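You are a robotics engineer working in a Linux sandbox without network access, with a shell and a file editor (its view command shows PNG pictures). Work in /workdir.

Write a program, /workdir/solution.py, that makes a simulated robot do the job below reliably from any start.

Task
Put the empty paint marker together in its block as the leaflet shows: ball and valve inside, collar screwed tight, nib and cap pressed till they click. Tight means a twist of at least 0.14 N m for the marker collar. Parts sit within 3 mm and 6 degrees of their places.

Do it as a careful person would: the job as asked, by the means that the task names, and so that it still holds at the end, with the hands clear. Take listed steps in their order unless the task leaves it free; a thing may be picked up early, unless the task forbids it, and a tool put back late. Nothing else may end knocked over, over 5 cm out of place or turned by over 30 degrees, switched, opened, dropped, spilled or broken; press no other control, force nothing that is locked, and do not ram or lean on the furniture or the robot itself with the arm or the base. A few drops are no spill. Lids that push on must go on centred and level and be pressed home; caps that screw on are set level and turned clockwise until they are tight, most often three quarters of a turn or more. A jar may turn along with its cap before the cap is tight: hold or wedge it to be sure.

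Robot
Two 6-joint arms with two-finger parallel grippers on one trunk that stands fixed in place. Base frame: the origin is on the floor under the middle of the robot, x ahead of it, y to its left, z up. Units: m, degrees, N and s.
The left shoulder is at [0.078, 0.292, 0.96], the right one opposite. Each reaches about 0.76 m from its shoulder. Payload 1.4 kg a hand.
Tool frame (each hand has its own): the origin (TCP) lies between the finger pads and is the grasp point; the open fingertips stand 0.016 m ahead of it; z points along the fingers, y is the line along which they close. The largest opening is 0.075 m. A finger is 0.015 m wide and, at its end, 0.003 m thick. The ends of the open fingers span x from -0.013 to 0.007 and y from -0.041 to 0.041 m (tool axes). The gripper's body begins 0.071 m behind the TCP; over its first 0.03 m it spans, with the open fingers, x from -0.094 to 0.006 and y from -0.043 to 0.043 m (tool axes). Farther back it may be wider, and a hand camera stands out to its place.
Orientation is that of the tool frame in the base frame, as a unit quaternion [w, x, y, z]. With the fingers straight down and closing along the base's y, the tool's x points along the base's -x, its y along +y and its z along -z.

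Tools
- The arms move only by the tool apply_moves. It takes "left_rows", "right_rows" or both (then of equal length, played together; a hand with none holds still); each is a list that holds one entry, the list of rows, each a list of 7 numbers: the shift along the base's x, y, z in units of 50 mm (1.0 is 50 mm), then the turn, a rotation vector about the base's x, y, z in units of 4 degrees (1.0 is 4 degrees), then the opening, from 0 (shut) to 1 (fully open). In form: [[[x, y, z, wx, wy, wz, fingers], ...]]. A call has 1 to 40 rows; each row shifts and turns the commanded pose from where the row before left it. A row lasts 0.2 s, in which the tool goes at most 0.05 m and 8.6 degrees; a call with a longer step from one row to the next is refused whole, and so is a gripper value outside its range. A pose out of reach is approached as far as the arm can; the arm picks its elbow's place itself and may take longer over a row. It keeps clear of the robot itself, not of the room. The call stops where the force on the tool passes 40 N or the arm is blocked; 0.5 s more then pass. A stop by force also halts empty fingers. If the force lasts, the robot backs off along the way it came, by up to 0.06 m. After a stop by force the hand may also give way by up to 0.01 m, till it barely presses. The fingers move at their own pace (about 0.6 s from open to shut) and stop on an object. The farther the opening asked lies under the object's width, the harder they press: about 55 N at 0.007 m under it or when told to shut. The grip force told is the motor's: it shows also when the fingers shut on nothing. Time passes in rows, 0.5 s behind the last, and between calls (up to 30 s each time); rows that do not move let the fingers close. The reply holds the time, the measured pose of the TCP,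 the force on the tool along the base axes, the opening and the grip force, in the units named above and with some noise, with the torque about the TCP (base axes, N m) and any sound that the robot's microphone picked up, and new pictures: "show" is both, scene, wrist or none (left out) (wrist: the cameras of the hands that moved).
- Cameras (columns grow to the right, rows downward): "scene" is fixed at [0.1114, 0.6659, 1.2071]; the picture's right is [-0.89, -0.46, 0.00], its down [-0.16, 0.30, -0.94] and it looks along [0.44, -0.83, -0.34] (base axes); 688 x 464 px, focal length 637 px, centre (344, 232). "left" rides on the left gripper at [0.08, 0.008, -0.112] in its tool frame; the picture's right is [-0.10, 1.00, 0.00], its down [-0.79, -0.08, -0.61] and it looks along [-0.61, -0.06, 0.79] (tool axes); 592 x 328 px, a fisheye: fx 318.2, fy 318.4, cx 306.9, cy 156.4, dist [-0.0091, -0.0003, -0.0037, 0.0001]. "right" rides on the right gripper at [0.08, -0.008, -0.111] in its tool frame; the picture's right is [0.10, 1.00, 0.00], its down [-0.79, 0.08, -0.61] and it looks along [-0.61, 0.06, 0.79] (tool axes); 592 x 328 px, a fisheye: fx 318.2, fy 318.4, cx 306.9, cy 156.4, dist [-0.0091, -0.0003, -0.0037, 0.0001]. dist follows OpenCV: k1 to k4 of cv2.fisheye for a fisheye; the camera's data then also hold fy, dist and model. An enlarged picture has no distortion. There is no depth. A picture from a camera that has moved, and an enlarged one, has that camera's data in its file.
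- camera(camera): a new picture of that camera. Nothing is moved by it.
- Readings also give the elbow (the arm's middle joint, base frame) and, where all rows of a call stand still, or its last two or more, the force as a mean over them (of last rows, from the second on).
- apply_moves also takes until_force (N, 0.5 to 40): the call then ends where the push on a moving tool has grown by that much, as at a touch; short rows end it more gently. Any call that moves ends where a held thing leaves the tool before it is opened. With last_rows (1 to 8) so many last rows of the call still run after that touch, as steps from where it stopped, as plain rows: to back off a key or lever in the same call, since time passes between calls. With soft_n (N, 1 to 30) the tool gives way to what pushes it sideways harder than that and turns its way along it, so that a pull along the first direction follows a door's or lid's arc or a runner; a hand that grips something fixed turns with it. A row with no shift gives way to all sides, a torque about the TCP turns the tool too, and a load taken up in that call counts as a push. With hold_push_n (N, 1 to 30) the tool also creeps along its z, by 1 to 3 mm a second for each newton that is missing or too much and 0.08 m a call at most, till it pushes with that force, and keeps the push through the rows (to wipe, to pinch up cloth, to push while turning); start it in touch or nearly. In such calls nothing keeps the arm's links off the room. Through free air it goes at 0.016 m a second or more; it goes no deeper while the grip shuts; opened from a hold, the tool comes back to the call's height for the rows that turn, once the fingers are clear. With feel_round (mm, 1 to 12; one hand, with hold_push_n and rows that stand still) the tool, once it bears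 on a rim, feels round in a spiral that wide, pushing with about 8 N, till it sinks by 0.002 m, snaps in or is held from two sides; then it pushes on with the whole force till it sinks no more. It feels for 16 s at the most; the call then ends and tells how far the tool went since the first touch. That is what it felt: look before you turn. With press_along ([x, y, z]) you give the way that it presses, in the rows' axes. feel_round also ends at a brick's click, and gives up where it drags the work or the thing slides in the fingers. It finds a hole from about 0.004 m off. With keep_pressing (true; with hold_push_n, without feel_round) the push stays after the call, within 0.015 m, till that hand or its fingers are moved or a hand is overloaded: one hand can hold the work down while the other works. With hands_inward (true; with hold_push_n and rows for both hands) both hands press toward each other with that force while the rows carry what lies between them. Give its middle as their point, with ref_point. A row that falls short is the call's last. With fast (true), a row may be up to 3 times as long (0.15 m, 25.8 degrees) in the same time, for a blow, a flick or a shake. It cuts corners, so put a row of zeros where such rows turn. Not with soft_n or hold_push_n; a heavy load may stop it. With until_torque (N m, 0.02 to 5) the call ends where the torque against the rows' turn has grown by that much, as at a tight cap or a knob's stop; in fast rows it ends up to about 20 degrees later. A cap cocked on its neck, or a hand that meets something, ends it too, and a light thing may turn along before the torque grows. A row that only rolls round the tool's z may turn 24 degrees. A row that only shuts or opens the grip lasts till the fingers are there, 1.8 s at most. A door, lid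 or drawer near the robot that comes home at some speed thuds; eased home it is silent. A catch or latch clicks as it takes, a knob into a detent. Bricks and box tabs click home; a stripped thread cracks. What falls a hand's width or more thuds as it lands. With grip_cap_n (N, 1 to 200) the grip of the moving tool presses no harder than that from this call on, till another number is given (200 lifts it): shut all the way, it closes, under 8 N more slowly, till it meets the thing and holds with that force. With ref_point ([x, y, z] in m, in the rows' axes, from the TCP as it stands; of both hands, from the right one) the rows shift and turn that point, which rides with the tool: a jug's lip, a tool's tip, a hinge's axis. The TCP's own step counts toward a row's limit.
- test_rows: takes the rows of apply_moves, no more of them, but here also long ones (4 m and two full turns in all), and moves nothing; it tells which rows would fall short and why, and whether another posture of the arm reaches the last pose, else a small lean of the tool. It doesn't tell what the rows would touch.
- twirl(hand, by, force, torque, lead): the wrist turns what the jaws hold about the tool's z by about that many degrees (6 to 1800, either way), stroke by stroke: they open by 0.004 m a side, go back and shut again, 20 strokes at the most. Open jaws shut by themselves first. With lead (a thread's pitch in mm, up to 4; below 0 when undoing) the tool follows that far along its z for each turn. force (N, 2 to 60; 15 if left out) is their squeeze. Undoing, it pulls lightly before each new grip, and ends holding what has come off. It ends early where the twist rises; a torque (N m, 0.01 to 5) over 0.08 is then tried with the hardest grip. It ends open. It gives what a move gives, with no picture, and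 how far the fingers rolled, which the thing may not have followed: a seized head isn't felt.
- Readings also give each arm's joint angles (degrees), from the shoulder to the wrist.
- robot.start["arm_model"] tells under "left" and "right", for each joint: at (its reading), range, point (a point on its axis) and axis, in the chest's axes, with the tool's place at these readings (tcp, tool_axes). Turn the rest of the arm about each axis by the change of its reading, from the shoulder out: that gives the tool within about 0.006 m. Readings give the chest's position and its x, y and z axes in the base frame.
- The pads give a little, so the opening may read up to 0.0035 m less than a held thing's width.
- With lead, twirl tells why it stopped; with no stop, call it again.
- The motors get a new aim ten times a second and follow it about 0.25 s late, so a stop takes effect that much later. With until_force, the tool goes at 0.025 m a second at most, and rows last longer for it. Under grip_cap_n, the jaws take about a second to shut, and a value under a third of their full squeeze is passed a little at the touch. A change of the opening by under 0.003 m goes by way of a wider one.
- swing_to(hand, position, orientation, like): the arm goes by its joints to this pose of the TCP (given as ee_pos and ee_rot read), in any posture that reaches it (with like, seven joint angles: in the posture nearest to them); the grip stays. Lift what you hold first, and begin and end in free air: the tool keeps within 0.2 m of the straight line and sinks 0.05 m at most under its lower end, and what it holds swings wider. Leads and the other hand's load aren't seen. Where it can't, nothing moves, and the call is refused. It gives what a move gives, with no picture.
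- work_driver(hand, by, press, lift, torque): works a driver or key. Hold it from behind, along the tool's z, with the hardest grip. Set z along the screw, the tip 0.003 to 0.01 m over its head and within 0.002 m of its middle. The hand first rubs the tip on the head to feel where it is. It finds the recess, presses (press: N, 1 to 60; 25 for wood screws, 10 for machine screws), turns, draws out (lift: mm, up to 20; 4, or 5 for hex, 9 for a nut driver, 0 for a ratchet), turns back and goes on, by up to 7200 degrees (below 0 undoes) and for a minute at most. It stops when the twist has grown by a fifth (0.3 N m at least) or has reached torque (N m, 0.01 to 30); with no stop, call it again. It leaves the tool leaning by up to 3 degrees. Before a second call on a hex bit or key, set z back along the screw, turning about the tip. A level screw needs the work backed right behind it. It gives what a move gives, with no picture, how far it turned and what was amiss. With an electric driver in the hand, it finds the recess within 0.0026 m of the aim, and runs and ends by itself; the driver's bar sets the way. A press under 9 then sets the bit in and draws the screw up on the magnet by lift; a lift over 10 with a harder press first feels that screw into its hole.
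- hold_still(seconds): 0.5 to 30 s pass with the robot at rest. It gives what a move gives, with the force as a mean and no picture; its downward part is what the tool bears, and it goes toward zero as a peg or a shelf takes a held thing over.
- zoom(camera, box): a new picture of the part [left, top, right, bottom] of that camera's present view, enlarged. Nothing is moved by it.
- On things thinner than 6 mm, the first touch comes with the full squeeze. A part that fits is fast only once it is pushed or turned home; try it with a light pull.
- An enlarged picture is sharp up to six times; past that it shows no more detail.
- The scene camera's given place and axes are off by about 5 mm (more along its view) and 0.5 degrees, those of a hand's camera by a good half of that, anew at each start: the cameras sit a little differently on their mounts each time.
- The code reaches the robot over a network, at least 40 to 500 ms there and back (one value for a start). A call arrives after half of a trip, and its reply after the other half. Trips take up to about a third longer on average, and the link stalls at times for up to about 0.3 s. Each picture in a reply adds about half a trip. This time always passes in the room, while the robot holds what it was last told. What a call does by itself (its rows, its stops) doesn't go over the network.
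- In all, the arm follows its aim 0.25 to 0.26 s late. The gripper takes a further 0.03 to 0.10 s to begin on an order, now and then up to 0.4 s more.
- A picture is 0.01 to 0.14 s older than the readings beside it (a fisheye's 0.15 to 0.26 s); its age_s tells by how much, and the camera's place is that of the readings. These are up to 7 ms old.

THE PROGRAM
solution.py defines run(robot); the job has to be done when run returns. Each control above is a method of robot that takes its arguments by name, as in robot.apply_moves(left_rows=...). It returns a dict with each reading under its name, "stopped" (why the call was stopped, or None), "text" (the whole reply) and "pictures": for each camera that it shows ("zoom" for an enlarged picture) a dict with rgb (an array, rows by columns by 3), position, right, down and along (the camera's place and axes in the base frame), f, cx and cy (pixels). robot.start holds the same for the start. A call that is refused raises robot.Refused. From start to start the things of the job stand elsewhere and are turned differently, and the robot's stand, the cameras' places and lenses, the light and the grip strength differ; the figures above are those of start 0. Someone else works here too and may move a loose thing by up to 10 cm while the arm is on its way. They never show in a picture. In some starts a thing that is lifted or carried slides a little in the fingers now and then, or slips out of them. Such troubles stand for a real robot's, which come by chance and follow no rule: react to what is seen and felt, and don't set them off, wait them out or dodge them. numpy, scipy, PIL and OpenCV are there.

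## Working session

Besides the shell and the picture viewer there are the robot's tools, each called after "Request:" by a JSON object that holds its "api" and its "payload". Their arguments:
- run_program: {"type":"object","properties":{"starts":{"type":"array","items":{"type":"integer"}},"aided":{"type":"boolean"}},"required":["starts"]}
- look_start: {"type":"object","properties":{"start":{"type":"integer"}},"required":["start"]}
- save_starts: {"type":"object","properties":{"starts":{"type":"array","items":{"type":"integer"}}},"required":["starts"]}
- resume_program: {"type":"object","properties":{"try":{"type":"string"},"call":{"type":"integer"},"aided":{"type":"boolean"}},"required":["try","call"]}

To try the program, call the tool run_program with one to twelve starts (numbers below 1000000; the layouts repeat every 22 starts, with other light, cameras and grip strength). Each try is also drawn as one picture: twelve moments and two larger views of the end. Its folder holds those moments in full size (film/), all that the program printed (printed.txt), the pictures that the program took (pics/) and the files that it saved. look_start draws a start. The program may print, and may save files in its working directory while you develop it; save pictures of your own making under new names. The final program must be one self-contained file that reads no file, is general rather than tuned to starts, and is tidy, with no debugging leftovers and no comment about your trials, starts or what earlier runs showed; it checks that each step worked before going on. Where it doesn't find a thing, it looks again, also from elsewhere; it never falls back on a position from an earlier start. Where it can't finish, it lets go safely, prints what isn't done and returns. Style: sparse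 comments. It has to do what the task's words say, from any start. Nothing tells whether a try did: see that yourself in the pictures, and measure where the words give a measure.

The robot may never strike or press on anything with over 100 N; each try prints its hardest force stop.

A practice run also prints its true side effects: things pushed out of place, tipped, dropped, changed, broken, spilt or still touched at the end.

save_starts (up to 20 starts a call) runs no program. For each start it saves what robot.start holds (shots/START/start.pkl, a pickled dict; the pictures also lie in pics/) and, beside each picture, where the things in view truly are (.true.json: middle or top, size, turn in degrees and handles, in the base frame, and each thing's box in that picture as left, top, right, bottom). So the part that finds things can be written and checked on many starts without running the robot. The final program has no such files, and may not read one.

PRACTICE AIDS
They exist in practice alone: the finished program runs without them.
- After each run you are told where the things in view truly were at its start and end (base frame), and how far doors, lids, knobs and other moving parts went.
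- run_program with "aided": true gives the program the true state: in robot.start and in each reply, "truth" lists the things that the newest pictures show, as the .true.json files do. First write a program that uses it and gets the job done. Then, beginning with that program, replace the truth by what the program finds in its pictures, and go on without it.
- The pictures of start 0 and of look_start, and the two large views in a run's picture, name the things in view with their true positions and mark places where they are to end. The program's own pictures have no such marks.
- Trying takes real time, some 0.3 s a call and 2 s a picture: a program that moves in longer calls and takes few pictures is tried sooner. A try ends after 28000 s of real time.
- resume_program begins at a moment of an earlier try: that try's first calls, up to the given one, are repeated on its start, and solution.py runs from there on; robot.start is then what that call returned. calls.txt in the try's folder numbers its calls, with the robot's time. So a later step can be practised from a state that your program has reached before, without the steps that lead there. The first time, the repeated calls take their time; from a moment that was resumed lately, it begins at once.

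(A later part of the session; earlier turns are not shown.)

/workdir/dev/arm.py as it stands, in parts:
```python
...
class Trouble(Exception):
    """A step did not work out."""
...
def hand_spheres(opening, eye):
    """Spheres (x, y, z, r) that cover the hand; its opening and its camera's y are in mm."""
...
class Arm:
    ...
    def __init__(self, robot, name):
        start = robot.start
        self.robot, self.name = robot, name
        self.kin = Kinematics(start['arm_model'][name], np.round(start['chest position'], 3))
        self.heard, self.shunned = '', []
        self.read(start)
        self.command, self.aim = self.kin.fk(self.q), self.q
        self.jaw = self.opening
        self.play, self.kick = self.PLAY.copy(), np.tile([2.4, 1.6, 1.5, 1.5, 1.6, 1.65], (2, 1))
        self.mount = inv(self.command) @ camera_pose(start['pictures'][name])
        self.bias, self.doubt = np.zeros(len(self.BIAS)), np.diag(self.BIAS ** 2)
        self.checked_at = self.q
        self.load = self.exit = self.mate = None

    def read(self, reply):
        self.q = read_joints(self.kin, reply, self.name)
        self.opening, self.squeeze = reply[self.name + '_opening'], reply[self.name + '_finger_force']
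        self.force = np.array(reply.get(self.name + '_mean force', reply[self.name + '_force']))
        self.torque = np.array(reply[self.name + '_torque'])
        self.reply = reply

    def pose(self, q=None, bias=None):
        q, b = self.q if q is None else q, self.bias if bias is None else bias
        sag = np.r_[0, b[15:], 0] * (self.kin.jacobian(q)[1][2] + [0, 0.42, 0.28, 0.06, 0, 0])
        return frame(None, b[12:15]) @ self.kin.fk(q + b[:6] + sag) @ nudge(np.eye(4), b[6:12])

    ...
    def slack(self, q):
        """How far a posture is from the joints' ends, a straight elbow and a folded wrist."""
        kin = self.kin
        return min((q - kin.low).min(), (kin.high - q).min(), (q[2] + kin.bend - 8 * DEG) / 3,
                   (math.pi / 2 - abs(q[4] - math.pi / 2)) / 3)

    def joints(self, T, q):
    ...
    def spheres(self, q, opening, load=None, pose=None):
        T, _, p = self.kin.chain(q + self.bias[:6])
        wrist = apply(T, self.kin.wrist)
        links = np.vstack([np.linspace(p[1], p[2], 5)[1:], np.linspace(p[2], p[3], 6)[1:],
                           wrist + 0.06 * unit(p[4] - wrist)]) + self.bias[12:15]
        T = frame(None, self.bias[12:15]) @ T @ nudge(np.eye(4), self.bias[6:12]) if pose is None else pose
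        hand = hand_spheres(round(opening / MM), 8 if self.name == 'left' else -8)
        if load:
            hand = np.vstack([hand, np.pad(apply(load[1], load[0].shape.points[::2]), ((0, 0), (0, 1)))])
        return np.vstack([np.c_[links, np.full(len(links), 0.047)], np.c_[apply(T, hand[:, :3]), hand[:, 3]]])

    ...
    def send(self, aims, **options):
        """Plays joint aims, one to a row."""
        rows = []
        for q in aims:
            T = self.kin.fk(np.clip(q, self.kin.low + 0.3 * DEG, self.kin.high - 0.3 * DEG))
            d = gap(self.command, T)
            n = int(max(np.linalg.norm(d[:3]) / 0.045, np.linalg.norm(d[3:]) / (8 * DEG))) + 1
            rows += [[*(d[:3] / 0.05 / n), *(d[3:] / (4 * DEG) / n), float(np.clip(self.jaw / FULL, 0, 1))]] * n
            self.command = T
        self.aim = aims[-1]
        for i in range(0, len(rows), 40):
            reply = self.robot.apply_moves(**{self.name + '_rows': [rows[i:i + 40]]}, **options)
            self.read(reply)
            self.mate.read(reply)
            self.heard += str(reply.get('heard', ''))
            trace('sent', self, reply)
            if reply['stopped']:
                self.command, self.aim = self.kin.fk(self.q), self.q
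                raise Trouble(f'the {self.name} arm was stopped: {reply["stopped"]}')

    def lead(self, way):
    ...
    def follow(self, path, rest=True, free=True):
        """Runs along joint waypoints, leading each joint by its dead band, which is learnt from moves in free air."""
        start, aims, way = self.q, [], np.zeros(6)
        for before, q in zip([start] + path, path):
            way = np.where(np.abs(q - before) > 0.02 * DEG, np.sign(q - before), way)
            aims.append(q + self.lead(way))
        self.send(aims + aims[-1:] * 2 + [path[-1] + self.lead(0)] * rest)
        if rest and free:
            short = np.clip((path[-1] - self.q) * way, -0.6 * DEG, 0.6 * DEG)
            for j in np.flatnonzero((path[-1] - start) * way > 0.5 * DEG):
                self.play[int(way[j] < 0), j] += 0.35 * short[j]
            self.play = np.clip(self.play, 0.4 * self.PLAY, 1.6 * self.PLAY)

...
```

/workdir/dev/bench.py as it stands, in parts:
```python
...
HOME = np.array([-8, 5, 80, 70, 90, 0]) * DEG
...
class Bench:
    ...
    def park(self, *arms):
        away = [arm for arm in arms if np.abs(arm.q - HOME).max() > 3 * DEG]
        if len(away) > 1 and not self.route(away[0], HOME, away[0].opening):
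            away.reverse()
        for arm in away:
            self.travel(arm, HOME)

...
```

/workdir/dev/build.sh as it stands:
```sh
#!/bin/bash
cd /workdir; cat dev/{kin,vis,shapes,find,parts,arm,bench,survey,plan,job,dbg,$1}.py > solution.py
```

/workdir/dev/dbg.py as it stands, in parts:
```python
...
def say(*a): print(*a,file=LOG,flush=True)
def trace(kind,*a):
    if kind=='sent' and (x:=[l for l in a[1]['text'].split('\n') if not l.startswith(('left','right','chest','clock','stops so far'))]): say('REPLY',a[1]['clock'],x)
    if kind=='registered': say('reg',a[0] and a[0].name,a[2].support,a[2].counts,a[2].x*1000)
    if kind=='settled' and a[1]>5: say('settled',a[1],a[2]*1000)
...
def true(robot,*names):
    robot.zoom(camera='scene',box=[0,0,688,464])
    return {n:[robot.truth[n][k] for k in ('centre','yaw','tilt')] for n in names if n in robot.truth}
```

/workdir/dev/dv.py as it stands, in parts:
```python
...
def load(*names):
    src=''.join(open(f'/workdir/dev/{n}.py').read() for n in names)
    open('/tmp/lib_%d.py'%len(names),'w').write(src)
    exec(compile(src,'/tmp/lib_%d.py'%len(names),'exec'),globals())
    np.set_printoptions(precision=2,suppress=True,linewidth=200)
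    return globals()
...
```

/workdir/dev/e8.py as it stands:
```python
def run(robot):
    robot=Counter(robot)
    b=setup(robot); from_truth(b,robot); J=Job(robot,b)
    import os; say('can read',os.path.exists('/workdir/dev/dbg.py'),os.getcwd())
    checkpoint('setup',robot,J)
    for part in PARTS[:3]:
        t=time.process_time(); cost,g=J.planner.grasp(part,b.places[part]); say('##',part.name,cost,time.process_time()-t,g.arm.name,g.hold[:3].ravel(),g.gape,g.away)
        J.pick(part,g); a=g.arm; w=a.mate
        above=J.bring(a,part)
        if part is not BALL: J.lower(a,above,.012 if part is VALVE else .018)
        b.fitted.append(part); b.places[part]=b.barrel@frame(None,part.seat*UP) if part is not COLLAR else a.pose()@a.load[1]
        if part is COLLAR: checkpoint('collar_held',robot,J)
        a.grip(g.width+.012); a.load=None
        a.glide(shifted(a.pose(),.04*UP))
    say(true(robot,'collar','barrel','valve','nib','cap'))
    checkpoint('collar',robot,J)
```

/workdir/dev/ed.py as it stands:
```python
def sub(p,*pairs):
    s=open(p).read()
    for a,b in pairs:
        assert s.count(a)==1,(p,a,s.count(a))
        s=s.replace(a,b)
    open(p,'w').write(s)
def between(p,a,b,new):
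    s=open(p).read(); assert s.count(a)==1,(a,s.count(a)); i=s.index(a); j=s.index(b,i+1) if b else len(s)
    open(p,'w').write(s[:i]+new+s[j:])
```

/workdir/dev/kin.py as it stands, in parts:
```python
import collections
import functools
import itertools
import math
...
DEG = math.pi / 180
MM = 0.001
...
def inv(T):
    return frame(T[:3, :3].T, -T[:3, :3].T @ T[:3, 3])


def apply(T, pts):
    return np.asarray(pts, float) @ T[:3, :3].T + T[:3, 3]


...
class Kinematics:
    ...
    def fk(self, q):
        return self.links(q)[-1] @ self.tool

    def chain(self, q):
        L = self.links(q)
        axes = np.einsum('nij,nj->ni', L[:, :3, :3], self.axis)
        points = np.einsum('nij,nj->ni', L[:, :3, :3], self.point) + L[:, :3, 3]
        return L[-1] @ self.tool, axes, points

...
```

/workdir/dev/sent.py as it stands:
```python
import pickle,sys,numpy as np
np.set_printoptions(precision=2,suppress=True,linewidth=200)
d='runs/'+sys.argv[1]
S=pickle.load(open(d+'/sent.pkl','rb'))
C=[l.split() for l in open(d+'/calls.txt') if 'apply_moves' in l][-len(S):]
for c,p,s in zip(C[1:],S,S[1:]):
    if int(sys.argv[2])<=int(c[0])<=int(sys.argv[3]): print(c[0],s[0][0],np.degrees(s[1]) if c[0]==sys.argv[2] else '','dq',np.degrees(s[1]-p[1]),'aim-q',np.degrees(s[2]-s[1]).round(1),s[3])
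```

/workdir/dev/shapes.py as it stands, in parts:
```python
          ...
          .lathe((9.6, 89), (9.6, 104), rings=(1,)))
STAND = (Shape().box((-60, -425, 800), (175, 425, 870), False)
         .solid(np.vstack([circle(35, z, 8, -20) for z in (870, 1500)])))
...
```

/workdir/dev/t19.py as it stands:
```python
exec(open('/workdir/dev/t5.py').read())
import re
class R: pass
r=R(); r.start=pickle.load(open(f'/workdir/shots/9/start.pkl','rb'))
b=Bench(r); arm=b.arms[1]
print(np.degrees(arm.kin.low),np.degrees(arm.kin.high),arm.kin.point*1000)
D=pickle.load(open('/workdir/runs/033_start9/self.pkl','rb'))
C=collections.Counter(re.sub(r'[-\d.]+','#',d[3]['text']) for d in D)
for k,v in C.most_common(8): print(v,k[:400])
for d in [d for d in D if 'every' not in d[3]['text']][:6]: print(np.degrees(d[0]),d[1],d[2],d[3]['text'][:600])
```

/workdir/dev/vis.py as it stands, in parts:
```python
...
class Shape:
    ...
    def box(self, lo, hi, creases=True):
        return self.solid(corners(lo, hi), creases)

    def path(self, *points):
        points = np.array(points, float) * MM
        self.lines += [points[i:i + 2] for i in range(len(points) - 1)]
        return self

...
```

```bash
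cd /workdir && cat >> dev/t19.py <<'EOF'
print()
def seg(p,a,c):
    t=np.clip((p-a)@(c-a)/((c-a)@(c-a)),0,1); return np.linalg.norm(p-a-t[:,None]*(c-a),axis=1)
def feats(q):
    s=arm.spheres(q,0.0375); p,rr=s[:,:3],s[:,3]
    lo,hi=np.array([-.06,-.425,.8]),np.array([.175,.425,.87])
    shelf=np.linalg.norm(np.maximum(np.maximum(lo-p,p-hi),0),axis=1)-rr
    P=arm.kin.chain(q)[2]
    base=seg(p,np.array([.06,-.3,.87]),np.array([.06,-.3,.96]))-rr
    up=seg(p,P[1],P[2])-rr
    pole=seg(p,np.array([-.02,0,.87]),np.array([-.02,0,1.5]))-rr
    return np.array([x[sl].min() for x in (shelf,base,up,pole) for sl in (slice(10,-7),slice(-7,None))])*1000
F=np.array([feats(d[0]) for d in D]); bad=np.array(['every' not in d[3]['text'] for d in D])
short=[re.findall(r'short by ([\d.]+) m and ([\d.]+)',d[3]['text']) for d in D]
np.set_printoptions(precision=0)
for i in np.argsort(-F[:,:2].min(1)):
    if bad[i] and F[i,:2].min()>12: print(np.degrees(D[i][0]),F[i],short[i],D[i][2])
print('ok, small:')
for k in range(8): print(k,np.sort(F[~bad,k])[:12])
for q in ([7.76,-7.69,144.99,36.5,91.21,-4.46],[16.2,-4.4,144.05,55.97,94.67,-117.22],[7.2,-6.6,145.9,33.4,88.8,-24]): print(feats(np.radians(q)))
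EOF
python dev/t19.py | sed -n '/^$/,$p' | cut -c1-150 | awk 'NR%2==0 || NR>60'
```

```text
[-71.  -9. 135.  84.  66.   7.] [ 63. 169.  69. 128.  52.  34. 357. 336.] [('0.009', '4.0')] 23
[ 11. -37. 137.  77.  94.  43.] [ 58. 171.  66. 111.  48.  81. 285. 217.] [('0.011', '1.0')] 13
[-27. -32. 150.  34.  81.  17.] [ 57.  76. 149.  59. 129.  42. 397. 319.] [('0.013', '2.0')] 139
[-60. -33. 137.  82. 104.  39.] [ 51. 169.  55.  97.  39.  57. 360. 291.] [('0.015', '4.0')] 13
[-43. -24. 143.  79.  69.  70.] [ 48. 160.  64. 136.  44. 116. 318. 329.] [('0.017', '9.0')] 24
[-50. -36. 138.  79. 112.  76.] [ 46. 131.  64. 118.  46. 104. 365. 338.] [('0.018', '6.0')] 13
[ 25.   5. 132.  85.  50. -13.] [ 46. 145. 100. 114.  81.  26. 184. 290.] [('0.015', '3.0')] 231
[ 11. -33. 140.  82. 108.  23.] [ 45. 171.  51.  86.  34.  20. 295. 264.] [('0.036', '4.0')] 25
[ 56.   1. 133.  85. 102. -10.] [ 44. 150.  48. 138.  39.  47. 197. 247.] [('0.021', '8.0')] 281
[ 16. -20. 137.  74. 114.   5.] [ 41. 163.  89.  88.  70.  24. 309. 309.] [('0.018', '3.0')] 25
[-60. -28. 145.  71.  66.  44.] [ 39. 158.  73. 122.  58.  97. 353. 314.] [('0.012', '5.0')] 23
[ 11. -37. 143.  70.  63. -16.] [ 37. 133.  86.  47.  67.  10. 241. 306.] [('0.052', '8.0')] 11
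[-27. -32. 150.  53.  51. -24.] [ 34.  71. 107.  20.  89.   5. 326. 329.] [('0.052', '7.0')] 63
[ 16. -40. 148.  48.  79.  -6.] [ 31.  92. 121.  23. 102.   9. 279. 307.] [('0.049', '5.0')] 13
[ 40. -29. 146.  78. 103. -57.] [ 30. 152.  49. 112.  31.  94. 244. 317.] [('0.035', '16.0')] 23
[-26. -18. 143.  41. 116.  10.] [ 29.  83. 163.  59. 143.  39. 421. 352.] [('0.008', '1.0')] 44
[-60. -33. 155.  82.  68.  37.] [ 29. 137.  14.  72.   0.  54. 270. 261.] [('0.024', '8.0')] 23
[ 60.   5. 155.  84.  52. 108.] [ 27.  83.  23. 114.  10.  96. 182.  87.] [('0.021', '6.0')] 9
[-45. -22. 145.  76.  76.  17.] [ 26. 146.  41.  89.  23.  28. 321. 280.] [('0.037', '8.0')] 23
[ 56. -25. 140.  62.  69.  -3.] [ 25. 135. 116.  53.  97.  21. 152. 224.] [('0.035', '7.0')] 11
[ -44.  -34.  144.   84.   63. -100.] [ 24.  92.  41. 107.  21.  90. 309. 393.] [('0.048', '10.0')] 11
[-52.  -6. 142.  77.  82.  26.] [ 23. 130.  35. 105.  24.  48. 318. 317.] [('0.039', '11.0')] 25
[-62.  34. 131.  37. 105. -34.] [ 23.  47. 168. 160. 195. 148. 471. 466.] [('0.019', '2.0')] 237
[ 10. -35. 148.  64. 113. -20.] [ 21. 146.  69.  83.  50.  54. 304. 347.] [('0.011', '2.0')] 25
[-30. -19. 152.  77. 109. -18.] [ 21. 127.  13.  73.   2.  43. 323. 336.] [('0.005', '1.0')] 25
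[ 57. -29. 143.  69.  85.  -8.] [ 19. 144.  80.  58.  62.  13. 173. 247.] [('0.052', '11.0')] 23
[-43. -10. 151.  82.  56.  -3.] [ 19. 132.  25.  77.  13.  -3. 254. 285.] [('0.02', '5.0')] 279
[ 27. -40. 158.  57. 115. -98.] [ 19. 123.  60. 119.  49. 102. 266. 349.] [('0.017', '9.0')] 101
[ 27.  -9. 142.  71. 106. -45.] [ 18. 131.  75. 134.  59. 111. 275. 339.] [('0.01', '3.0')] 22
[ 32. -38. 158.  63. 121. -88.] [ 17. 124.  45. 105.  38.  90. 257. 343.] [('0.032', '18.0')] 25
[ 72. -34. 146.  74.  90. -87.] [ 16. 144.  60. 122.  40. 106. 161. 247.] [('0.027', '15.0')] 23
[-68.   8. 135.  49.  99.  73.] [ 16.  71. 158. 195. 151. 180. 465. 475.] [('0.008', '3.0')] 163
[ 28. -36. 151.  82.  87.  41.] [ 16. 141.   1.  73.  -4.  54. 233. 221.] [('0.026', '3.0')] 25
[ 56. -12. 155.  79. 114. -25.] [ 16. 122.  17.  71.   4.  48. 212. 293.] [('0.018', '6.0')] 279
[-67. -16. 145.  78.  84. -28.] [ 15. 134.  17.  86.  20.  51. 320. 326.] [('0.045', '7.0')] 23
[-29. -36. 151.  85. 129.  85.] [ 14.  63.  27.  50.  18.  36. 332. 270.] [('0.066', '17.0')] 13
[-33. -13. 160.  84.  57.  39.] [ 14. 126.   3.  72.  11.  50. 198. 263.] [('0.033', '11.0')] 281
[-23.  13. 137.  84. 127.  70.] [ 14.  83.  79.  87.  62.  71. 387. 302.] [('0.009', '2.0')] 13
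[-51.  35. 120.  69. 124. -70.] [ 13. 110. 172. 252. 178. 212. 474. 559.] [('0.011', '3.0')] 281
[  3.  -3. 154.  82.  65.  10.] [ 13. 123.  13.  72.   1.  14. 203. 267.] [('0.03', '6.0')] 279
[ 20. -33. 147.  66.  95. -69.] [ 13. 141.  75. 122.  57. 106. 265. 349.] [('0.015', '5.0')] 25
[ 68. -20. 150.  81.  91.  48.] [ 12. 129.   2.  82.   0.  61. 191. 226.] [('0.019', '3.0')] 25
[ 42.   4. 155.  82. 129.  53.] [ 12.  93.  18.  34.  18.  10. 234. 256.] [('0.013', '3.0')] 9
[ 13.  -2. 141.  76.  90.  31.] [ 12. 121.  27. 104.  31.  55. 268. 241.] [('0.029', '5.0')] 25
ok, small:
0 [0. 1. 1. 1. 1. 1. 1. 1. 2. 2. 2. 3.]
1 [1. 2. 2. 4. 4. 4. 5. 5. 5. 6. 7. 8.]
2 [49. 60. 66. 71. 73. 74. 78. 79. 79. 81. 81. 81.]
3 [57. 58. 59. 66. 68. 68. 70. 70. 70. 73. 73. 73.]
4 [55. 60. 60. 61. 61. 61. 63. 66. 66. 66. 68. 68.]
5 [38. 38. 39. 39. 39. 40. 40. 43. 43. 44. 45. 47.]
6 [35. 39. 46. 48. 51. 51. 70. 71. 71. 80. 80. 85.]
7 [11. 37. 37. 38. 44. 64. 70. 71. 75. 75. 75. 79.]
[ 44.  64. 160.  64. 146.  45. 337. 331.]
[ 10. 109.  94. 184.  86. 164. 298. 384.]
[ 39.  55. 154.  95. 143.  80. 345. 375.]
```

```bash
cd /workdir && cat >> dev/t19.py <<'EOF'
print('XXX')
keep=(F[:,4]>66)&(F[:,5]>48)&(F[:,2]>66)
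for i in np.argsort(-F[:,:2].min(1)):
    if bad[i] and keep[i]: 
        s=arm.spheres(D[i][0],.0375)
        print(np.degrees(D[i][0]),F[i],short[i],apply(inv(arm.pose(D[i][0])),s[D[i][2],:3])*1000,s[D[i][2]]*1000)
print([(t,(keep&~bad&(F[:,:2].min(1)>t)&(F[:,:2].min(1)<t+5)).sum()) for t in range(0,30,5)])
EOF
python dev/t19.py | sed -n '/^XXX/,$p' | cut -c1-200; python dev/sent.py 031_start13 205 262 | awk '{print}' | grep -vE 'dq \[ *-?[0-9]\.[0-9]* +-?[0-9]\.' | head; grep -n "42[0-9]\.[0-9] s" runs/031_start13/calls.txt
```

```text
XXX
[-62.  34. 131.  37. 105. -34.] [ 23.  47. 168. 160. 195. 148. 471. 466.] [('0.019', '2.0')] [  6.  43. -51.] [ 113. -448.  808.    0.]
[-68.   8. 135.  49.  99.  73.] [ 16.  71. 158. 195. 151. 180. 465. 475.] [('0.008', '3.0')] [  6. -37. -36.] [ 136. -441.  869.    0.]
[-51.  35. 120.  69. 124. -70.] [ 13. 110. 172. 252. 178. 212. 474. 559.] [('0.011', '3.0')] [-97.  43. -51.] [ 159. -438.  845.    0.]
[-48.  11. 136.  47. 107. -53.] [  9.  86. 154. 184. 147. 162. 463. 492.] [('0.024', '3.0')] [-50.  43. -51.] [ 175. -434.  867.    0.]
[-65.  -9. 143.  40.  81. -26.] [  9.  67. 152.  94. 136.  78. 457. 399.] [('0.006', '1.0')] [  6.  33. -26.] [ 153. -432.  876.    0.]
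[ -55.   39.  115.   66.   71. -107.] [  9. 100. 191. 261. 193. 244. 476. 566.] [('0.015', '4.0')] [-18.  23.   3.] [ 181. -428.  794.    0.]
[-56.  12. 148.  32. 128. -70.] [  8.  73. 150. 184. 149. 168. 460. 494.] [('0.042', '7.0')] [-84.  34. -78.] [ 138. -445.  842.   12.]
[-31.  36. 120.  59. 111.  74.] [  8.  92. 173. 207. 188. 205. 455. 423.] [('0.005', '1.0')] [-18. -23.   3.] [ 182. -424.  798.    0.]
[-74. -29. 156.  40.  83.  94.] [  5. 105. 116. 152.  99. 133. 415. 456.] [('0.017', '8.0')] [  6. -25.  -9.] [ 171. -430.  871.    0.]
[ -72.   15.  140.   37.   85. -113.] [  5. 103. 157. 229. 163. 217. 461. 539.] [('0.024', '3.0')] [-97.  43. -51.] [ 146. -430.  849.    0.]
[-34. -34. 157.  41. 111. -54.] [  4. 109. 101. 117.  86. 101. 380. 421.] [('0.021', '3.0')] [-23.  24.  -3.] [ 145. -429.  870.    0.]
[-64.  29. 134.  55. 119. -36.] [  4.  68. 129. 164. 138. 126. 435. 466.] [('0.05', '8.0')] [  6.  40. -44.] [  60. -429.  869.    0.]
[-28.  13. 139.  58.  64.  31.] [  3.  89. 111. 121. 106.  86. 331. 335.] [('0.005', '1.0')] [  6. -21.  16.] [ 178. -264.  852.    0.]
[ 10.  22. 138.  79. 130.  58.] [  2.  68.  81.  71.  76.  51. 341. 255.] [('0.048', '13.0')] [-37.  29. -17.] [ 168. -360.  872.    0.]
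[-28.  10. 136.  46. 101. -63.] [  1.  83. 163. 205. 155. 185. 449. 493.] [('0.004', '1.0')] [  6.  33. -26.] [ 176. -424.  860.    0.]
[-62.  -2. 159.  11.  85. -58.] [  0.  27. 140. 153. 123. 151. 448. 451.] [('0.061', '1.0')] [ -4.  34. -78.] [ 123. -437.  854.   12.]
[ -66.   -4.  146.   56.  104. -113.] [  0.  95.  80. 175.  78. 156. 390. 485.] [('0.012', '2.0')] [-97. -43. -51.] [ 155. -424.  868.    0.]
[(0, np.int64(31)), (5, np.int64(51)), (10, np.int64(39)), (15, np.int64(44)), (20, np.int64(31)), (25, np.int64(53))]
208 l  dq [ 27.82  53.68 -35.02   2.09  -3.88 -27.24] aim-q [ 0.1 -0.2  0.7 -0.5  0.4  0.2] [ 3.9 -1.1  0.7]
211 l  dq [  4.01 -21.98  43.7  -37.32  15.96  61.65] aim-q [ 0.  -0.7  0.1 -0.1  0.1  0.1] [ 1.6 -0.5 -0.3]
214 l  dq [  2.46  17.66 -33.73  31.99   9.84  48.88] aim-q [ 0.1 -0.2  0.6 -0.4  0.1  0.5] [ 1.5 -0.3  1.1]
240 l  dq [-28.81 -52.61  64.49 -10.9   -6.3  155.38] aim-q [ -5.3  -2.6  17.3 -13.7  -1.3  30.2] [ 2.6 -1.1  0.5]
243 l  dq [  0.38  10.92   4.26 -15.08   0.02  -0.04] aim-q [-0.  -1.   0.1  0.1  0.1  0.1] [-0.6 -0.6 -0.5]
247 l  dq [ -0.4  -15.02  -4.82  19.49   0.    -0.3 ] aim-q [-0.2 -0.2  0.   0.3  0.1 -0.2] [-0.7  0.7 -0.6]
248 l  dq [  23.42    1.8    -3.61   -2.31    2.01 -117.22] aim-q [-0.1 -1.2  0.1  0.3 -0.1  0.1] [-0.2  0.6  1.4]
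255 l  dq [ 4.78 10.18 -6.3   4.39 13.09 51.21] aim-q [ 6.8 -6.3 -1.4 12.8  7.4 67.3] [ 1.  -0.7 -1.2]
258 l  dq [  19.69   10.23   -0.91   11.88    1.9  -111.42] aim-q [ 0.6  2.4 -2.9 -7.1  2.2 19.7] [-1.6 -0.2 -0.8]
259 l  dq [-44.17 -10.81 -57.5   19.8  -15.49  69.01] aim-q [-0.1  0.6 -0.1 -0.  -0.2 -1.9] [ 1.  -0.2  1. ]
258:258 424.8 s apply_moves
929:929 1420.8 s apply_moves
930:930 1425.5 s apply_moves
```

```bash
cd /workdir && cat > dev/e16.py <<'EOF'
def probe(arm,tag):
    out=[]
    for s in (1,-1,1,-1):
        arm.send([HOME+s*4*DEG]*4); arm.send([HOME+s*2*DEG,HOME,HOME,HOME]); out.append(np.degrees(HOME-arm.q))
    say(tag,'offset',np.mean(out,0))
def resync(robot,arm,q):
    T=arm.kin.fk(q); x,y,z,w=Rotation.from_matrix(T[:3,:3]).as_quat()
    q0=arm.q
    r=robot.swing_to(hand=arm.name,position=T[:3,3].tolist(),orientation=[w,x,y,z],like=arm.reply[arm.name+'_joint angles'])
    arm.read(r); arm.command,arm.aim=T,q
    say('swing',np.degrees(arm.q-q0),np.degrees(q-arm.q),[l for l in r['text'].split('\n') if not l.startswith(('left','chest'))])
def run(robot):
    b=Bench(robot); b.park(*b.arms); arm=b.arms[1]
    probe(arm,'start')
    robot.apply_moves(right_rows=[[[0.2,0.1,0.2,0.5,0.5,0.5,1.0]]])
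    probe(arm,'desync')
    resync(robot,arm,arm.q)
    probe(arm,'resync')
    resync(robot,arm,arm.q+np.array([1,3,3,3,3,3])*DEG)
    probe(arm,'resync2')
    a,c=np.radians([7.2,-6.6,145.9,33.4,88.8,-24]),np.radians([12.3,-14.8,143.7,49.9,103.7,99.5])
    arm.send(list(np.linspace(HOME,a,20))); say(np.degrees(a-arm.q))
    arm.send(list(np.linspace(a,c,25))); say(np.degrees(c-arm.q),arm.reply['text'])
    arm.send(list(np.linspace(c,a,25))); say(np.degrees(a-arm.q))
    arm.send(list(np.linspace(a,HOME,20)))
    probe(arm,'after avoid')
    arm.send(list(np.linspace(HOME,a,20))); say(np.degrees(a-arm.q))
    arm.send(list(np.linspace(a,c,25))); say(np.degrees(c-arm.q))
    try: resync(robot,arm,arm.q)
    except robot.Refused as e: say('refused',e)
    arm.send(list(np.linspace(arm.q,HOME,20)))
    probe(arm,'after avoid 2')
EOF
dev/build.sh e16
```

```text
(no output)
```

Request:
{"api": "run_program", "payload": {"starts": [9], "aided": true}}

```text
start 9: the program ran to its end; ended at 118 s after 62 calls; force stops 0; side effects: none; picture: runs/034_start9/film.png
truly, at the start (base frame, m): mixing ball middle [0.575, -0.012, 0.763], turned -111.0 degrees; marker valve middle [0.485, -0.148, 0.748], turned -161.0 degrees; marker collar middle [0.426, 0.084, 0.753], turned -126.0 degrees; felt nib middle [0.355, -0.02, 0.757], turned 90.0 degrees; jumbo marker cap middle [0.231, -0.113, 0.754], turned 40.0 degrees; empty marker barrel middle [0.424, -0.085, 0.81], turned -135.0 degrees; marker filling board middle [0.424, -0.085, 0.767], turned -135.0 degrees; paint marker leaflet middle [0.572, -0.354, 0.873], turned -132.0 degrees
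truly, at the end (base frame, m): mixing ball middle [0.575, -0.012, 0.763], turned -111.0 degrees; marker valve middle [0.485, -0.148, 0.748], turned -161.0 degrees; marker collar middle [0.426, 0.084, 0.753], turned -126.0 degrees; felt nib middle [0.355, -0.02, 0.757], turned 90.0 degrees; jumbo marker cap middle [0.231, -0.113, 0.754], turned 40.0 degrees; empty marker barrel middle [0.424, -0.085, 0.81], turned -135.0 degrees; marker filling board middle [0.424, -0.085, 0.767], turned -135.0 degrees; paint marker leaflet middle [0.572, -0.354, 0.873], turned -132.0 degrees
```

```bash
cd /workdir && cat runs/034_start9/log.txt | cut -c1-900
```

```text
start offset [-0.09 -0.27  0.02 -0.02 -0.13  0.03]
desync offset [-0.24 -4.99  8.31 -5.9   2.13  1.07]
swing [-0.08  0.01 -0.08  0.1  -0.1   0.19] [ 0.08 -0.01  0.08 -0.1   0.1  -0.19] ['clock: 37.6', 'right_ee_pos: [0.4117, -0.3433, 1.0852]', 'right_ee_rot: [0.216, 0.05, 0.975, 0.007]', 'right_force: [0.5, 0.7, 0.4]', 'right_torque: [-0.03, 0.02, 0.02]', 'right_opening: 0.0749', 'right_finger_force: 0.0', 'right_joint angles: [-8.2, 9.2, 0.0, 70.9, 75.1, 87.1, -1.6]', 'right_elbow: [0.122, -0.3092, 1.2211]']
resync offset [ 0.04 -0.03  0.07 -0.21  0.05  0.08]
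swing [0.71 2.27 2.16 1.77 2.08 2.13] [0.29 0.73 0.84 1.23 0.92 0.87] ['clock: 52.5', 'right_ee_pos: [0.3941, -0.3487, 1.0494]', 'right_ee_rot: [0.181, 0.081, 0.98, -0.024]', 'right_force: [0.1, -0.3, 0.2]', 'right_torque: [0.03, 0.01, 0.04]', 'right_opening: 0.0749', 'right_finger_force: 0.0', 'right_joint angles: [-7.7, 6.4, 0.0, 82.0, 70.7, 91.6, 1.4]', 'right_elbow: [0.109, -0.3071, 1.2222]']
resync2 offset [ 0.3  -0.47  0.5  -0.35  0.02  0.36]
[ 0.4  -1.07  0.8  -1.62 -0.41 -0.9 ]
[  4.71  -8.17  -1.54  15.2   13.39 107.39] clock: 72.6
left_ee_pos: [0.4005, 0.3485, 1.0716]
left_ee_rot: [0.223, -0.069, 0.972, 0.017]
left_force: [-0.2, 0.2, -0.2]
left_torque: [0.02, -0.02, -0.01]
left_opening: 0.0749
left_finger_force: 0.1
left_joint angles: [-8.0, 4.6, 0.0, 79.7, 69.9, 90.2, -0.1]
left_elbow: [0.1009, 0.306, 1.2232]
right_ee_pos: [0.2406, -0.2829, 0.8345]
right_ee_rot: [0.058, -0.134, 0.989, -0.003]
right_force: [1.4, -1.1, -0.9]
right_torque: [0.07, -0.06, 0.01]
right_opening: 0.0749
right_finger_force: 0.1
right_joint angles: [7.6, -6.6, 0.0, 145.3, 34.7, 90.3, -7.9]
right_elbow: [0.05, -0.3008, 1.2221]
right hand out of reach, approached as far as the arm can: row 5 (row 5: the arm would meet the robot's body; short by 0.002 m and 3.0 degrees)
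right joints allow a turn about the tool's z of: [0.0, -100.0]
chest position: [-0.0, 0.0, 0.9601]
chest axes: [[1.0, 0.0, 0.0], [0.0, 1.0, 0.0], [0.0, 0.0, 1.0]]
[-5.4  -1.37 -3.67 -7.18  2.39 58.01]
after avoid offset [-1.21  0.93 -3.6  -9.34  6.5  63.2 ]
[-4.67 -2.   -3.39 -9.59  2.78 57.9 ]
[  0.   -10.11  -5.59   7.7   17.82 174.2 ]
refused it found no way there; nothing moved
after avoid 2 offset [-12.68  25.59 -67.13  20.97   4.5   82.46]
```

```bash
cd /workdir && cat > /tmp/p.py <<'EOF'
import sys; sys.path.insert(0,'/workdir/dev')
from ed import *
sub('dev/shapes.py',("box((-60, -425, 800), (175, 425, 870), False)","box((-60, -450, 800), (175, 450, 870), False)"))
sub('dev/arm.py',
("        self.heard, self.shunned = '', []\n","        self.eye = 8 if name == 'left' else -8\n        self.heard, self.shunned, self.in_step = '', [], True\n"),
("hand_spheres(round(opening / MM), 8 if self.name == 'left' else -8)","hand_spheres(round(opening / MM), self.eye)"),
('''        """How far a posture is from the joints' ends, a straight elbow and a folded wrist."""
        kin = self.kin
        return min((q - kin.low).min(), (kin.high - q).min(), (q[2] + kin.bend - 8 * DEG) / 3,
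                   (math.pi / 2 - abs(q[4] - math.pi / 2)) / 3)
''','''        """How far a posture is from the joints' ends, a straight elbow, a folded wrist and the robot itself."""
        kin = self.kin
        slack = min((q - kin.low).min(), (kin.high - q).min(), (q[2] + kin.bend - 8 * DEG) / 3,
                    (math.pi / 2 - abs(q[4] - math.pi / 2)) / 3)
        return min(slack, self.body_room(q) * DEG / 0.002) if slack > 0 and q[2] > 95 * DEG else slack

    def body_room(self, q):
        """How far the hand is from the space that the robot keeps free round its upper arm and its shelf."""
        T, _, (_, shoulder, elbow, *_) = self.kin.chain(q)
        hand, bone, shelf = hand_spheres(42, self.eye), elbow - shoulder, STAND.pieces[0]
        at = apply(T, hand[:, :3])
        nearest = shoulder + np.clip((at - shoulder) @ bone / (bone @ bone), 0, 1)[:, None] * bone
        return min(np.linalg.norm(at - nearest, axis=1).min() - 0.075,
                   (np.linalg.norm(at - np.clip(at, shelf.min(0), shelf.max(0)), axis=1) - hand[:, 3]).min() - 0.011)
'''),
('''            if reply['stopped']:
                self.command, self.aim = self.kin.fk(self.q), self.q
                raise Trouble(f'the {self.name} arm was stopped: {reply["stopped"]}')
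''','''            if reply['stopped'] or 'out of reach' in reply['text']:
                self.command, self.aim, self.in_step = self.kin.fk(self.q), self.q, False
                self.shunned.append(aims[-1])
                self.resync()
                raise Trouble(f'the {self.name} arm fell short: {reply["stopped"] or "out of reach"}')

    def resync(self):
        """Rows count from the commanded pose, which a stop resets. This gives it a known value again."""
        x, y, z, w = Rotation.from_matrix(self.command[:3, :3]).as_quat().tolist()
        with contextlib.suppress(self.robot.Refused):
            self.read(self.robot.swing_to(hand=self.name, position=self.command[:3, 3].tolist(), orientation=[w, x, y, z],
                                          like=self.reply[self.name + '_joint angles']))
            self.in_step = not self.reply['stopped']
'''),
('''        if rest and free:
''','''        if not self.in_step:
            self.resync()
        elif rest and free:
'''))
sub('dev/kin.py',("import collections\n","import collections\nimport contextlib\n"))
sub('dev/dbg.py',("if not l.startswith(('left','right','chest','clock','stops so far'))","if not l.startswith(('left_','right_','chest','clock','stops so far'))"))
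EOF
python /tmp/p.py; cat >> dev/t19.py <<'EOF'
print('YYY')
room=np.array([arm.body_room(d[0]) for d in D])*1000
print(np.sort(room[bad])[-15:],np.sort(room[~bad])[:60:3])
for q in ([7.76,-7.69,144.99,36.5,91.21,-4.46],[16.2,-4.4,144.05,55.97,94.67,-117.22],[7.6,-6.6,145.3,34.7,90.3,-7.9]): print(arm.body_room(np.radians(q))*1000)
xs=[]
for s in range(22):
    for t in json.load(open(glob.glob(f'/workdir/shots/{s}/pics/*scene.true.json')[0])):
        if isinstance(t,dict) and t['name'].split()[-1] in 'ball valve collar nib cap': xs.append((t['centre'][0],s,t['name'].split()[-1]))
print(sorted(xs)[:8])
EOF
python dev/t19.py | sed -n '/^YYY/,$p' | cut -c1-300
```

```text
YYY
[-13. -12. -12. -11. -11. -11. -11. -11. -11. -11. -11. -11. -10. -10.  -5.] [-21. -19. -18. -16. -15. -14. -13. -11. -11. -11. -11. -11. -11. -10.  -9.  -9.  -9.  -9.  -9.  -8.]
-12.879008541129485
-1.38179031376889
-6.000217261177859
[]
```

```bash
cd /workdir && for s in 5 12; do echo == $s; awk '/2scr1/{f=1} /#### nib/{f=0} f' runs/031_start$s/log.txt | grep -vE '^(reg|watch|fit|review|track)' | sed -E 's/([0-9]\.[0-9]{2})[0-9]+/\1/g; s/seated collar ([-0-9.]+) .*/H\1/; s/twist (-?[0-9.e-]+) .*/\1/' | xargs -d'\n' | cut -c1-3000; done
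```

```text
== 5
CHECKPOINT 2scr1 255 twist cost 2.70 H6.39 idle [0.03 0.09 0.08 0.12 0.06 0.05 0.07 0.1  0.07 0.05 0.05] H5.66 end 0.05 H-2.09 -0.02 0.02 -0.00 -0.00 -0.01 -0.00 0.02 -0.00 -0.02 -0.08 -0.03 -0.04 -0.02 0.03 H-9.44 0.02 -0.01 -0.00 -0.03 -0.00 -0.03 0.01 0.00 -0.00 -0.03 -0.04 -0.03 0.00 0.03 H-11.55 settled 11 [  0.37  -0.27  -0.89   5.96 -16.52   2.54] -0.01 -0.02 -0.03 -0.07 -0.05 -0.02 -0.03 -0.02 -0.04 -0.07 -0.04 -0.03 -0.01 0.02 H-12.07 -0.03 -0.03 -0.05 -0.03 -0.03 -0.01 -0.04 -0.02 -0.03 -0.05 -0.02 -0.06 -0.02 -0.01 H-10.91 -0.04 0.02 -0.06 -0.07 -0.06 -0.06 -0.05 -0.00 -0.06 -0.08 -0.07 -0.09 -0.04 0.01 H-11.60 settled 9 [ -0.34  -0.28  -1.23  11.2  -11.25   4.86] 0.0 0.00 -0.03 -0.06 -0.05 -0.06 -0.02 -0.01 -0.04 -0.08 -0.08 -0.08 -0.02 0.01 H-11.45 -0.02 -0.01 0.01 -0.04 -0.02 -0.02 -0.02 -0.04 -0.02 -0.06 -0.06 -0.06 -0.03 -0.01 H-10.93 settled 6 [ -0.81   0.19   0.09   7.26 -13.72   5.06] 0.00 -0.01 -0.00 0.03 -0.05 -0.01 -0.05 0.01 -0.03 -0.06 -0.01 -0.02 -0.02 0.06 H-10.57 -0.02 0.03 -0.00 -0.02 0.01 -0.01 0.00 0.00 -0.03 -0.07 -0.04 -0.02 -0.03 0.01 H-10.98 -0.01 -0.01 -0.04 -0.04 -0.06 -0.06 -0.02 -0.02 -0.02 -0.09 -0.04 -0.04 -0.03 0.0 H-12.06 -0.03 -0.02 -0.03 -0.04 -0.05 -0.04 0.00 -0.04 -0.06 -0.07 -0.07 -0.07 -0.04 -0.01 H-12.28 0.0 0.02 0.02 -0.03 -0.02 -0.02 0.00 0.00 -0.04 -0.02 0.01 -0.04 0.00 0.02 H-11.08 -0.03 0.03 0.01 -0.04 0.01 -0.01 0.01 0.01 -0.00 -0.06 0.00 -0.03 -0.02 0.02 H-11.58 0.03 0.05 -0.01 0.00 -0.05 -0.03 -0.01 -0.00 -0.04 -0.07 -0.00 -0.02 -0.01 0.07 H-11.95 -0.01 -0.04 0.01 -0.03 -0.06 -0.05 -0.01 -0.02 -0.05 -0.09 -0.04 -0.02 -0.02 -0.01 H-12.19 TROUBLE the collar does not run down its thread ['attempt', 'install', 'g', 'screw'] CHECKPOINT 2scr2 661 twist cost 2.70 H2.00 idle [0.12 0.12 0.12 0.12 0.12 0.12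 0.06 0.06 0.06 0.05 0.06] H0.84 end 0.23 H-0.84 settled 12 [-0.76  0.73 -0.81 18.01 -8.39  3.53] 0.32 H-0.03
== 12
CHECKPOINT 2scr1 216 twist cost 2.96 H11.86 idle [0.07 0.07 0.   0.08 0.03 0.04 0.02 0.05 0.07] H12.38 end 0.04 H11.48 end 0.08 H10.35 settled 11 [-1.04  0.11  0.29  7.78  3.58 -2.76] end 0.08 H10.16 end 0.03 H11.37 settled 9 [-0.14 -0.24 -1.16  4.82 -4.88 -1.24] end 0.08 H12.91 end 0.04 H16.69 end 0.08 H17.53 end 0.1 H17.79 end 0.09 H17.75 end 0.04 H17.77 settled 7 [  0.07  -0.26   2.35  16.6  -18.32   0.87] end 0.24 H18.02 0.21 0.24 0.26 0.46 H20.21 TROUBLE the collar does not run down its thread ['attempt', 'install', 'g', 'screw'] CHECKPOINT 2scr2 395 twist cost 2.97 H1.89 settled 7 [ 0.15 -0.8   1.38 11.05 -1.15 -1.12] idle [0.12 0.12 0.12 0.12 0.12 0.12 0.12 0.12 0.12] H4.81 end 0.21 H7.33 end 0.09 H7.81 end 0.15 H7.05 REPLY 935.6 ['stopped in row 15 (right hand): the held thing left the tool; the commanded pose is now the measured one'] TROUBLE the right arm was stopped: stopped in row 15 (right hand): the held thing left the tool; the commanded pose is now the measured one ['attempt', 'install', 'g', 'screw', 'sweep', 'follow', 'send'] CHECKPOINT 2scr3 472 twist cost 2.96 H-10.28 settled 11 [ -0.38  -0.97  -1.81   9.66  -5.25 -30.26] 0.32 H-8.15
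```

```bash
cd /workdir && awk '/2scr1/{f=1} /#### nib/{f=0} f' runs/031_start12/log.txt | cut -c1-150 | head -24;  awk '/2scr1/{f=1} /#### nib/{f=0} f' runs/031_start5/log.txt | grep -v ^twist | cut -c1-150 | head -28; cat dev/show.py
```

```text
CHECKPOINT 2scr1 216
track [-0.19 -0.19 -0.   -0.   -0.    0.05] (0.8560655877351305, 0.6987911720034201)
review nib 0.7466494951660271
twist cost 2.9654015154059024
reg left [0.84] [224.] [ 1.67  0.29 -0.96  6.14 -7.23  4.69]
watch [ 0.09 -0.2  -4.13  0.53  1.08  0.  ] [0.77] [True]
fit 15 collar [ 0.27  1.07  4.86 -0.63  0.18 -0.  ] [0.85] [209.]
seated collar 11.863491855433422 [-10.05  -0.95  -5.5   -0.56]
idle [0.07 0.07 0.   0.08 0.03 0.04 0.02 0.05 0.07]
watch [ 0.19  0.25 -1.61 -0.48  0.99  0.  ] [0.72] [True]
fit 16 collar [ 0.15  0.7   0.52 -0.6   0.16 -0.  ] [0.83] [209.]
seated collar 12.388885737840221 [-9.43 -0.6  -5.34 -0.4 ]
end 0.04
watch [-0.    0.13  0.48 -1.43  1.79  0.  ] [0.74] [True]
fit 17 collar [ 0.08  0.63 -0.91 -0.6   0.   -0.  ] [0.83] [208.]
seated collar 11.480439735980424 [-7.46 -0.51 -7.39 -0.39]
end 0.08
watch [-0.06  0.07  0.31 -0.66  1.31 -0.  ] [0.71] [True]
fit 18 collar [ 0.14  0.86 -1.12 -0.73  0.12 -0.  ] [0.84] [206.]
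seated collar 10.357378919519904 [-10.5   -0.71  -7.57  -0.51]
settled 11 [-1.04  0.11  0.29  7.78  3.58 -2.76]
end 0.08
watch [-0.17 -0.09 -0.47 -0.24  2.77  0.  ] [0.75] [True]
fit 19 collar [ 0.12  0.84 -0.19 -0.67  0.05 -0.  ] [0.84] [208.]
CHECKPOINT 2scr1 255
track [ 0.28  0.04 -0.    0.   -0.   -0.26] (0.8834301145962367, 0.7379012578068312)
review cap 0.8390799939159271
review nib 0.8261846955727502
reg left [0.82] [185.] [-0.71  0.72 -1.97  3.96 -7.48  5.05]
watch [-0.28 -0.44  0.84 -0.16  2.63  0.  ] [0.77] [True]
fit 18 collar [-0.03  0.35 -0.6  -0.11 -0.06 -0.  ] [0.87] [213.]
seated collar 6.39929825089644 [-0.59 -0.23 -2.11 -0.27]
idle [0.03 0.09 0.08 0.12 0.06 0.05 0.07 0.1  0.07 0.05 0.05]
watch [ 0.09  0.78  0.22  2.04  4.1  -0.  ] [0.76] [True]
fit 19 collar [-0.13  0.43 -0.73 -0.36 -0.02  0.  ] [0.86] [208.]
seated collar 5.668142002854023 [-4.26 -0.21 -4.74 -0.39]
end 0.05
watch [-0.03 -0.19  6.78 -2.86  3.77 -0.  ] [0.81] [True]
fit 20 collar [-0.01  0.07 -7.77  0.03  0.07  0.  ] [0.86] [209.]
seated collar -2.097254813570731 [-0.47 -0.07  1.15 -0.05]
watch [-0.13 -0.38  6.7  -3.75 -1.45  0.  ] [0.9] [True]
fit 21 collar [ 0.09  0.19 -7.35 -0.08  0.28  0.  ] [0.87] [210.]
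seated collar -9.447685162396164 [-4.39 -0.21  2.45 -0.1 ]
watch [ 0.08 -0.04  1.51  3.53 -4.16  0.  ] [0.9] [True]
fit 22 collar [ 0.01  0.97 -2.11 -0.47  0.47  0.  ] [0.85] [193.]
seated collar -11.557493564757465 [-11.72  -0.69   0.07  -0.68]
settled 11 [  0.37  -0.27  -0.89   5.96 -16.52   2.54]
watch [-0.5  -0.32  0.39  7.69  3.16 -0.  ] [0.79] [True]
fit 23 collar [-0.16  1.15 -0.5  -0.6   0.02  0.  ] [0.85] [194.]
seated collar -12.070773893112646 [-7.64 -0.71 -7.17 -0.92]
watch [ 0.08  0.18 -1.56  2.85  4.28  0.  ] [0.92] [True]
fit 24 collar [-0.24  0.7   1.16 -0.39 -0.01  0.  ] [0.85] [196.]
import sys,glob,cv2,numpy as np
sys.path.insert(0,'dev'); from mont import montage
d=glob.glob('runs/'+sys.argv[1]+'*')[0] if not sys.argv[1].count('_') else 'runs/'+sys.argv[1]
P=sorted(glob.glob(d+'/pics/*.png')); ims=[];lab=[]
import json
for k in sys.argv[3:]:
    if k[0]=='f':
        f=glob.glob(d+'/f%03d_*.jpg'%int(k[1:]))[0]; im=cv2.imread(f)[...,::-1]
        for i in range(0,im.shape[1],592): ims.append(im[:,i:i+592]); lab.append(f.split('/')[-1])
    elif k[0]=='m':
        f=sorted(glob.glob(d+'/film/*'))[int(k[1:])]; ims.append(cv2.imread(f)[...,::-1]); lab.append(f.split('/')[-1])
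    else:
        f=P[int(k)]; im=cv2.imread(f)[...,::-1]; im=(255*(im/255.)**.7).astype(np.uint8)
        if json.load(open(f[:-3]+'json'))['down'][2]>0: im=im[::-1,::-1]
        ims.append(im); lab.append(f.split('/')[-1])
S=int(sys.argv[2]); ims=[cv2.resize(np.ascontiguousarray(i),None,fx=S/max(i.shape),fy=S/max(i.shape),interpolation=cv2.INTER_AREA) for i in ims]
montage(ims,min(len(ims),1600//S),'dev/m1.png',1,lab)
```

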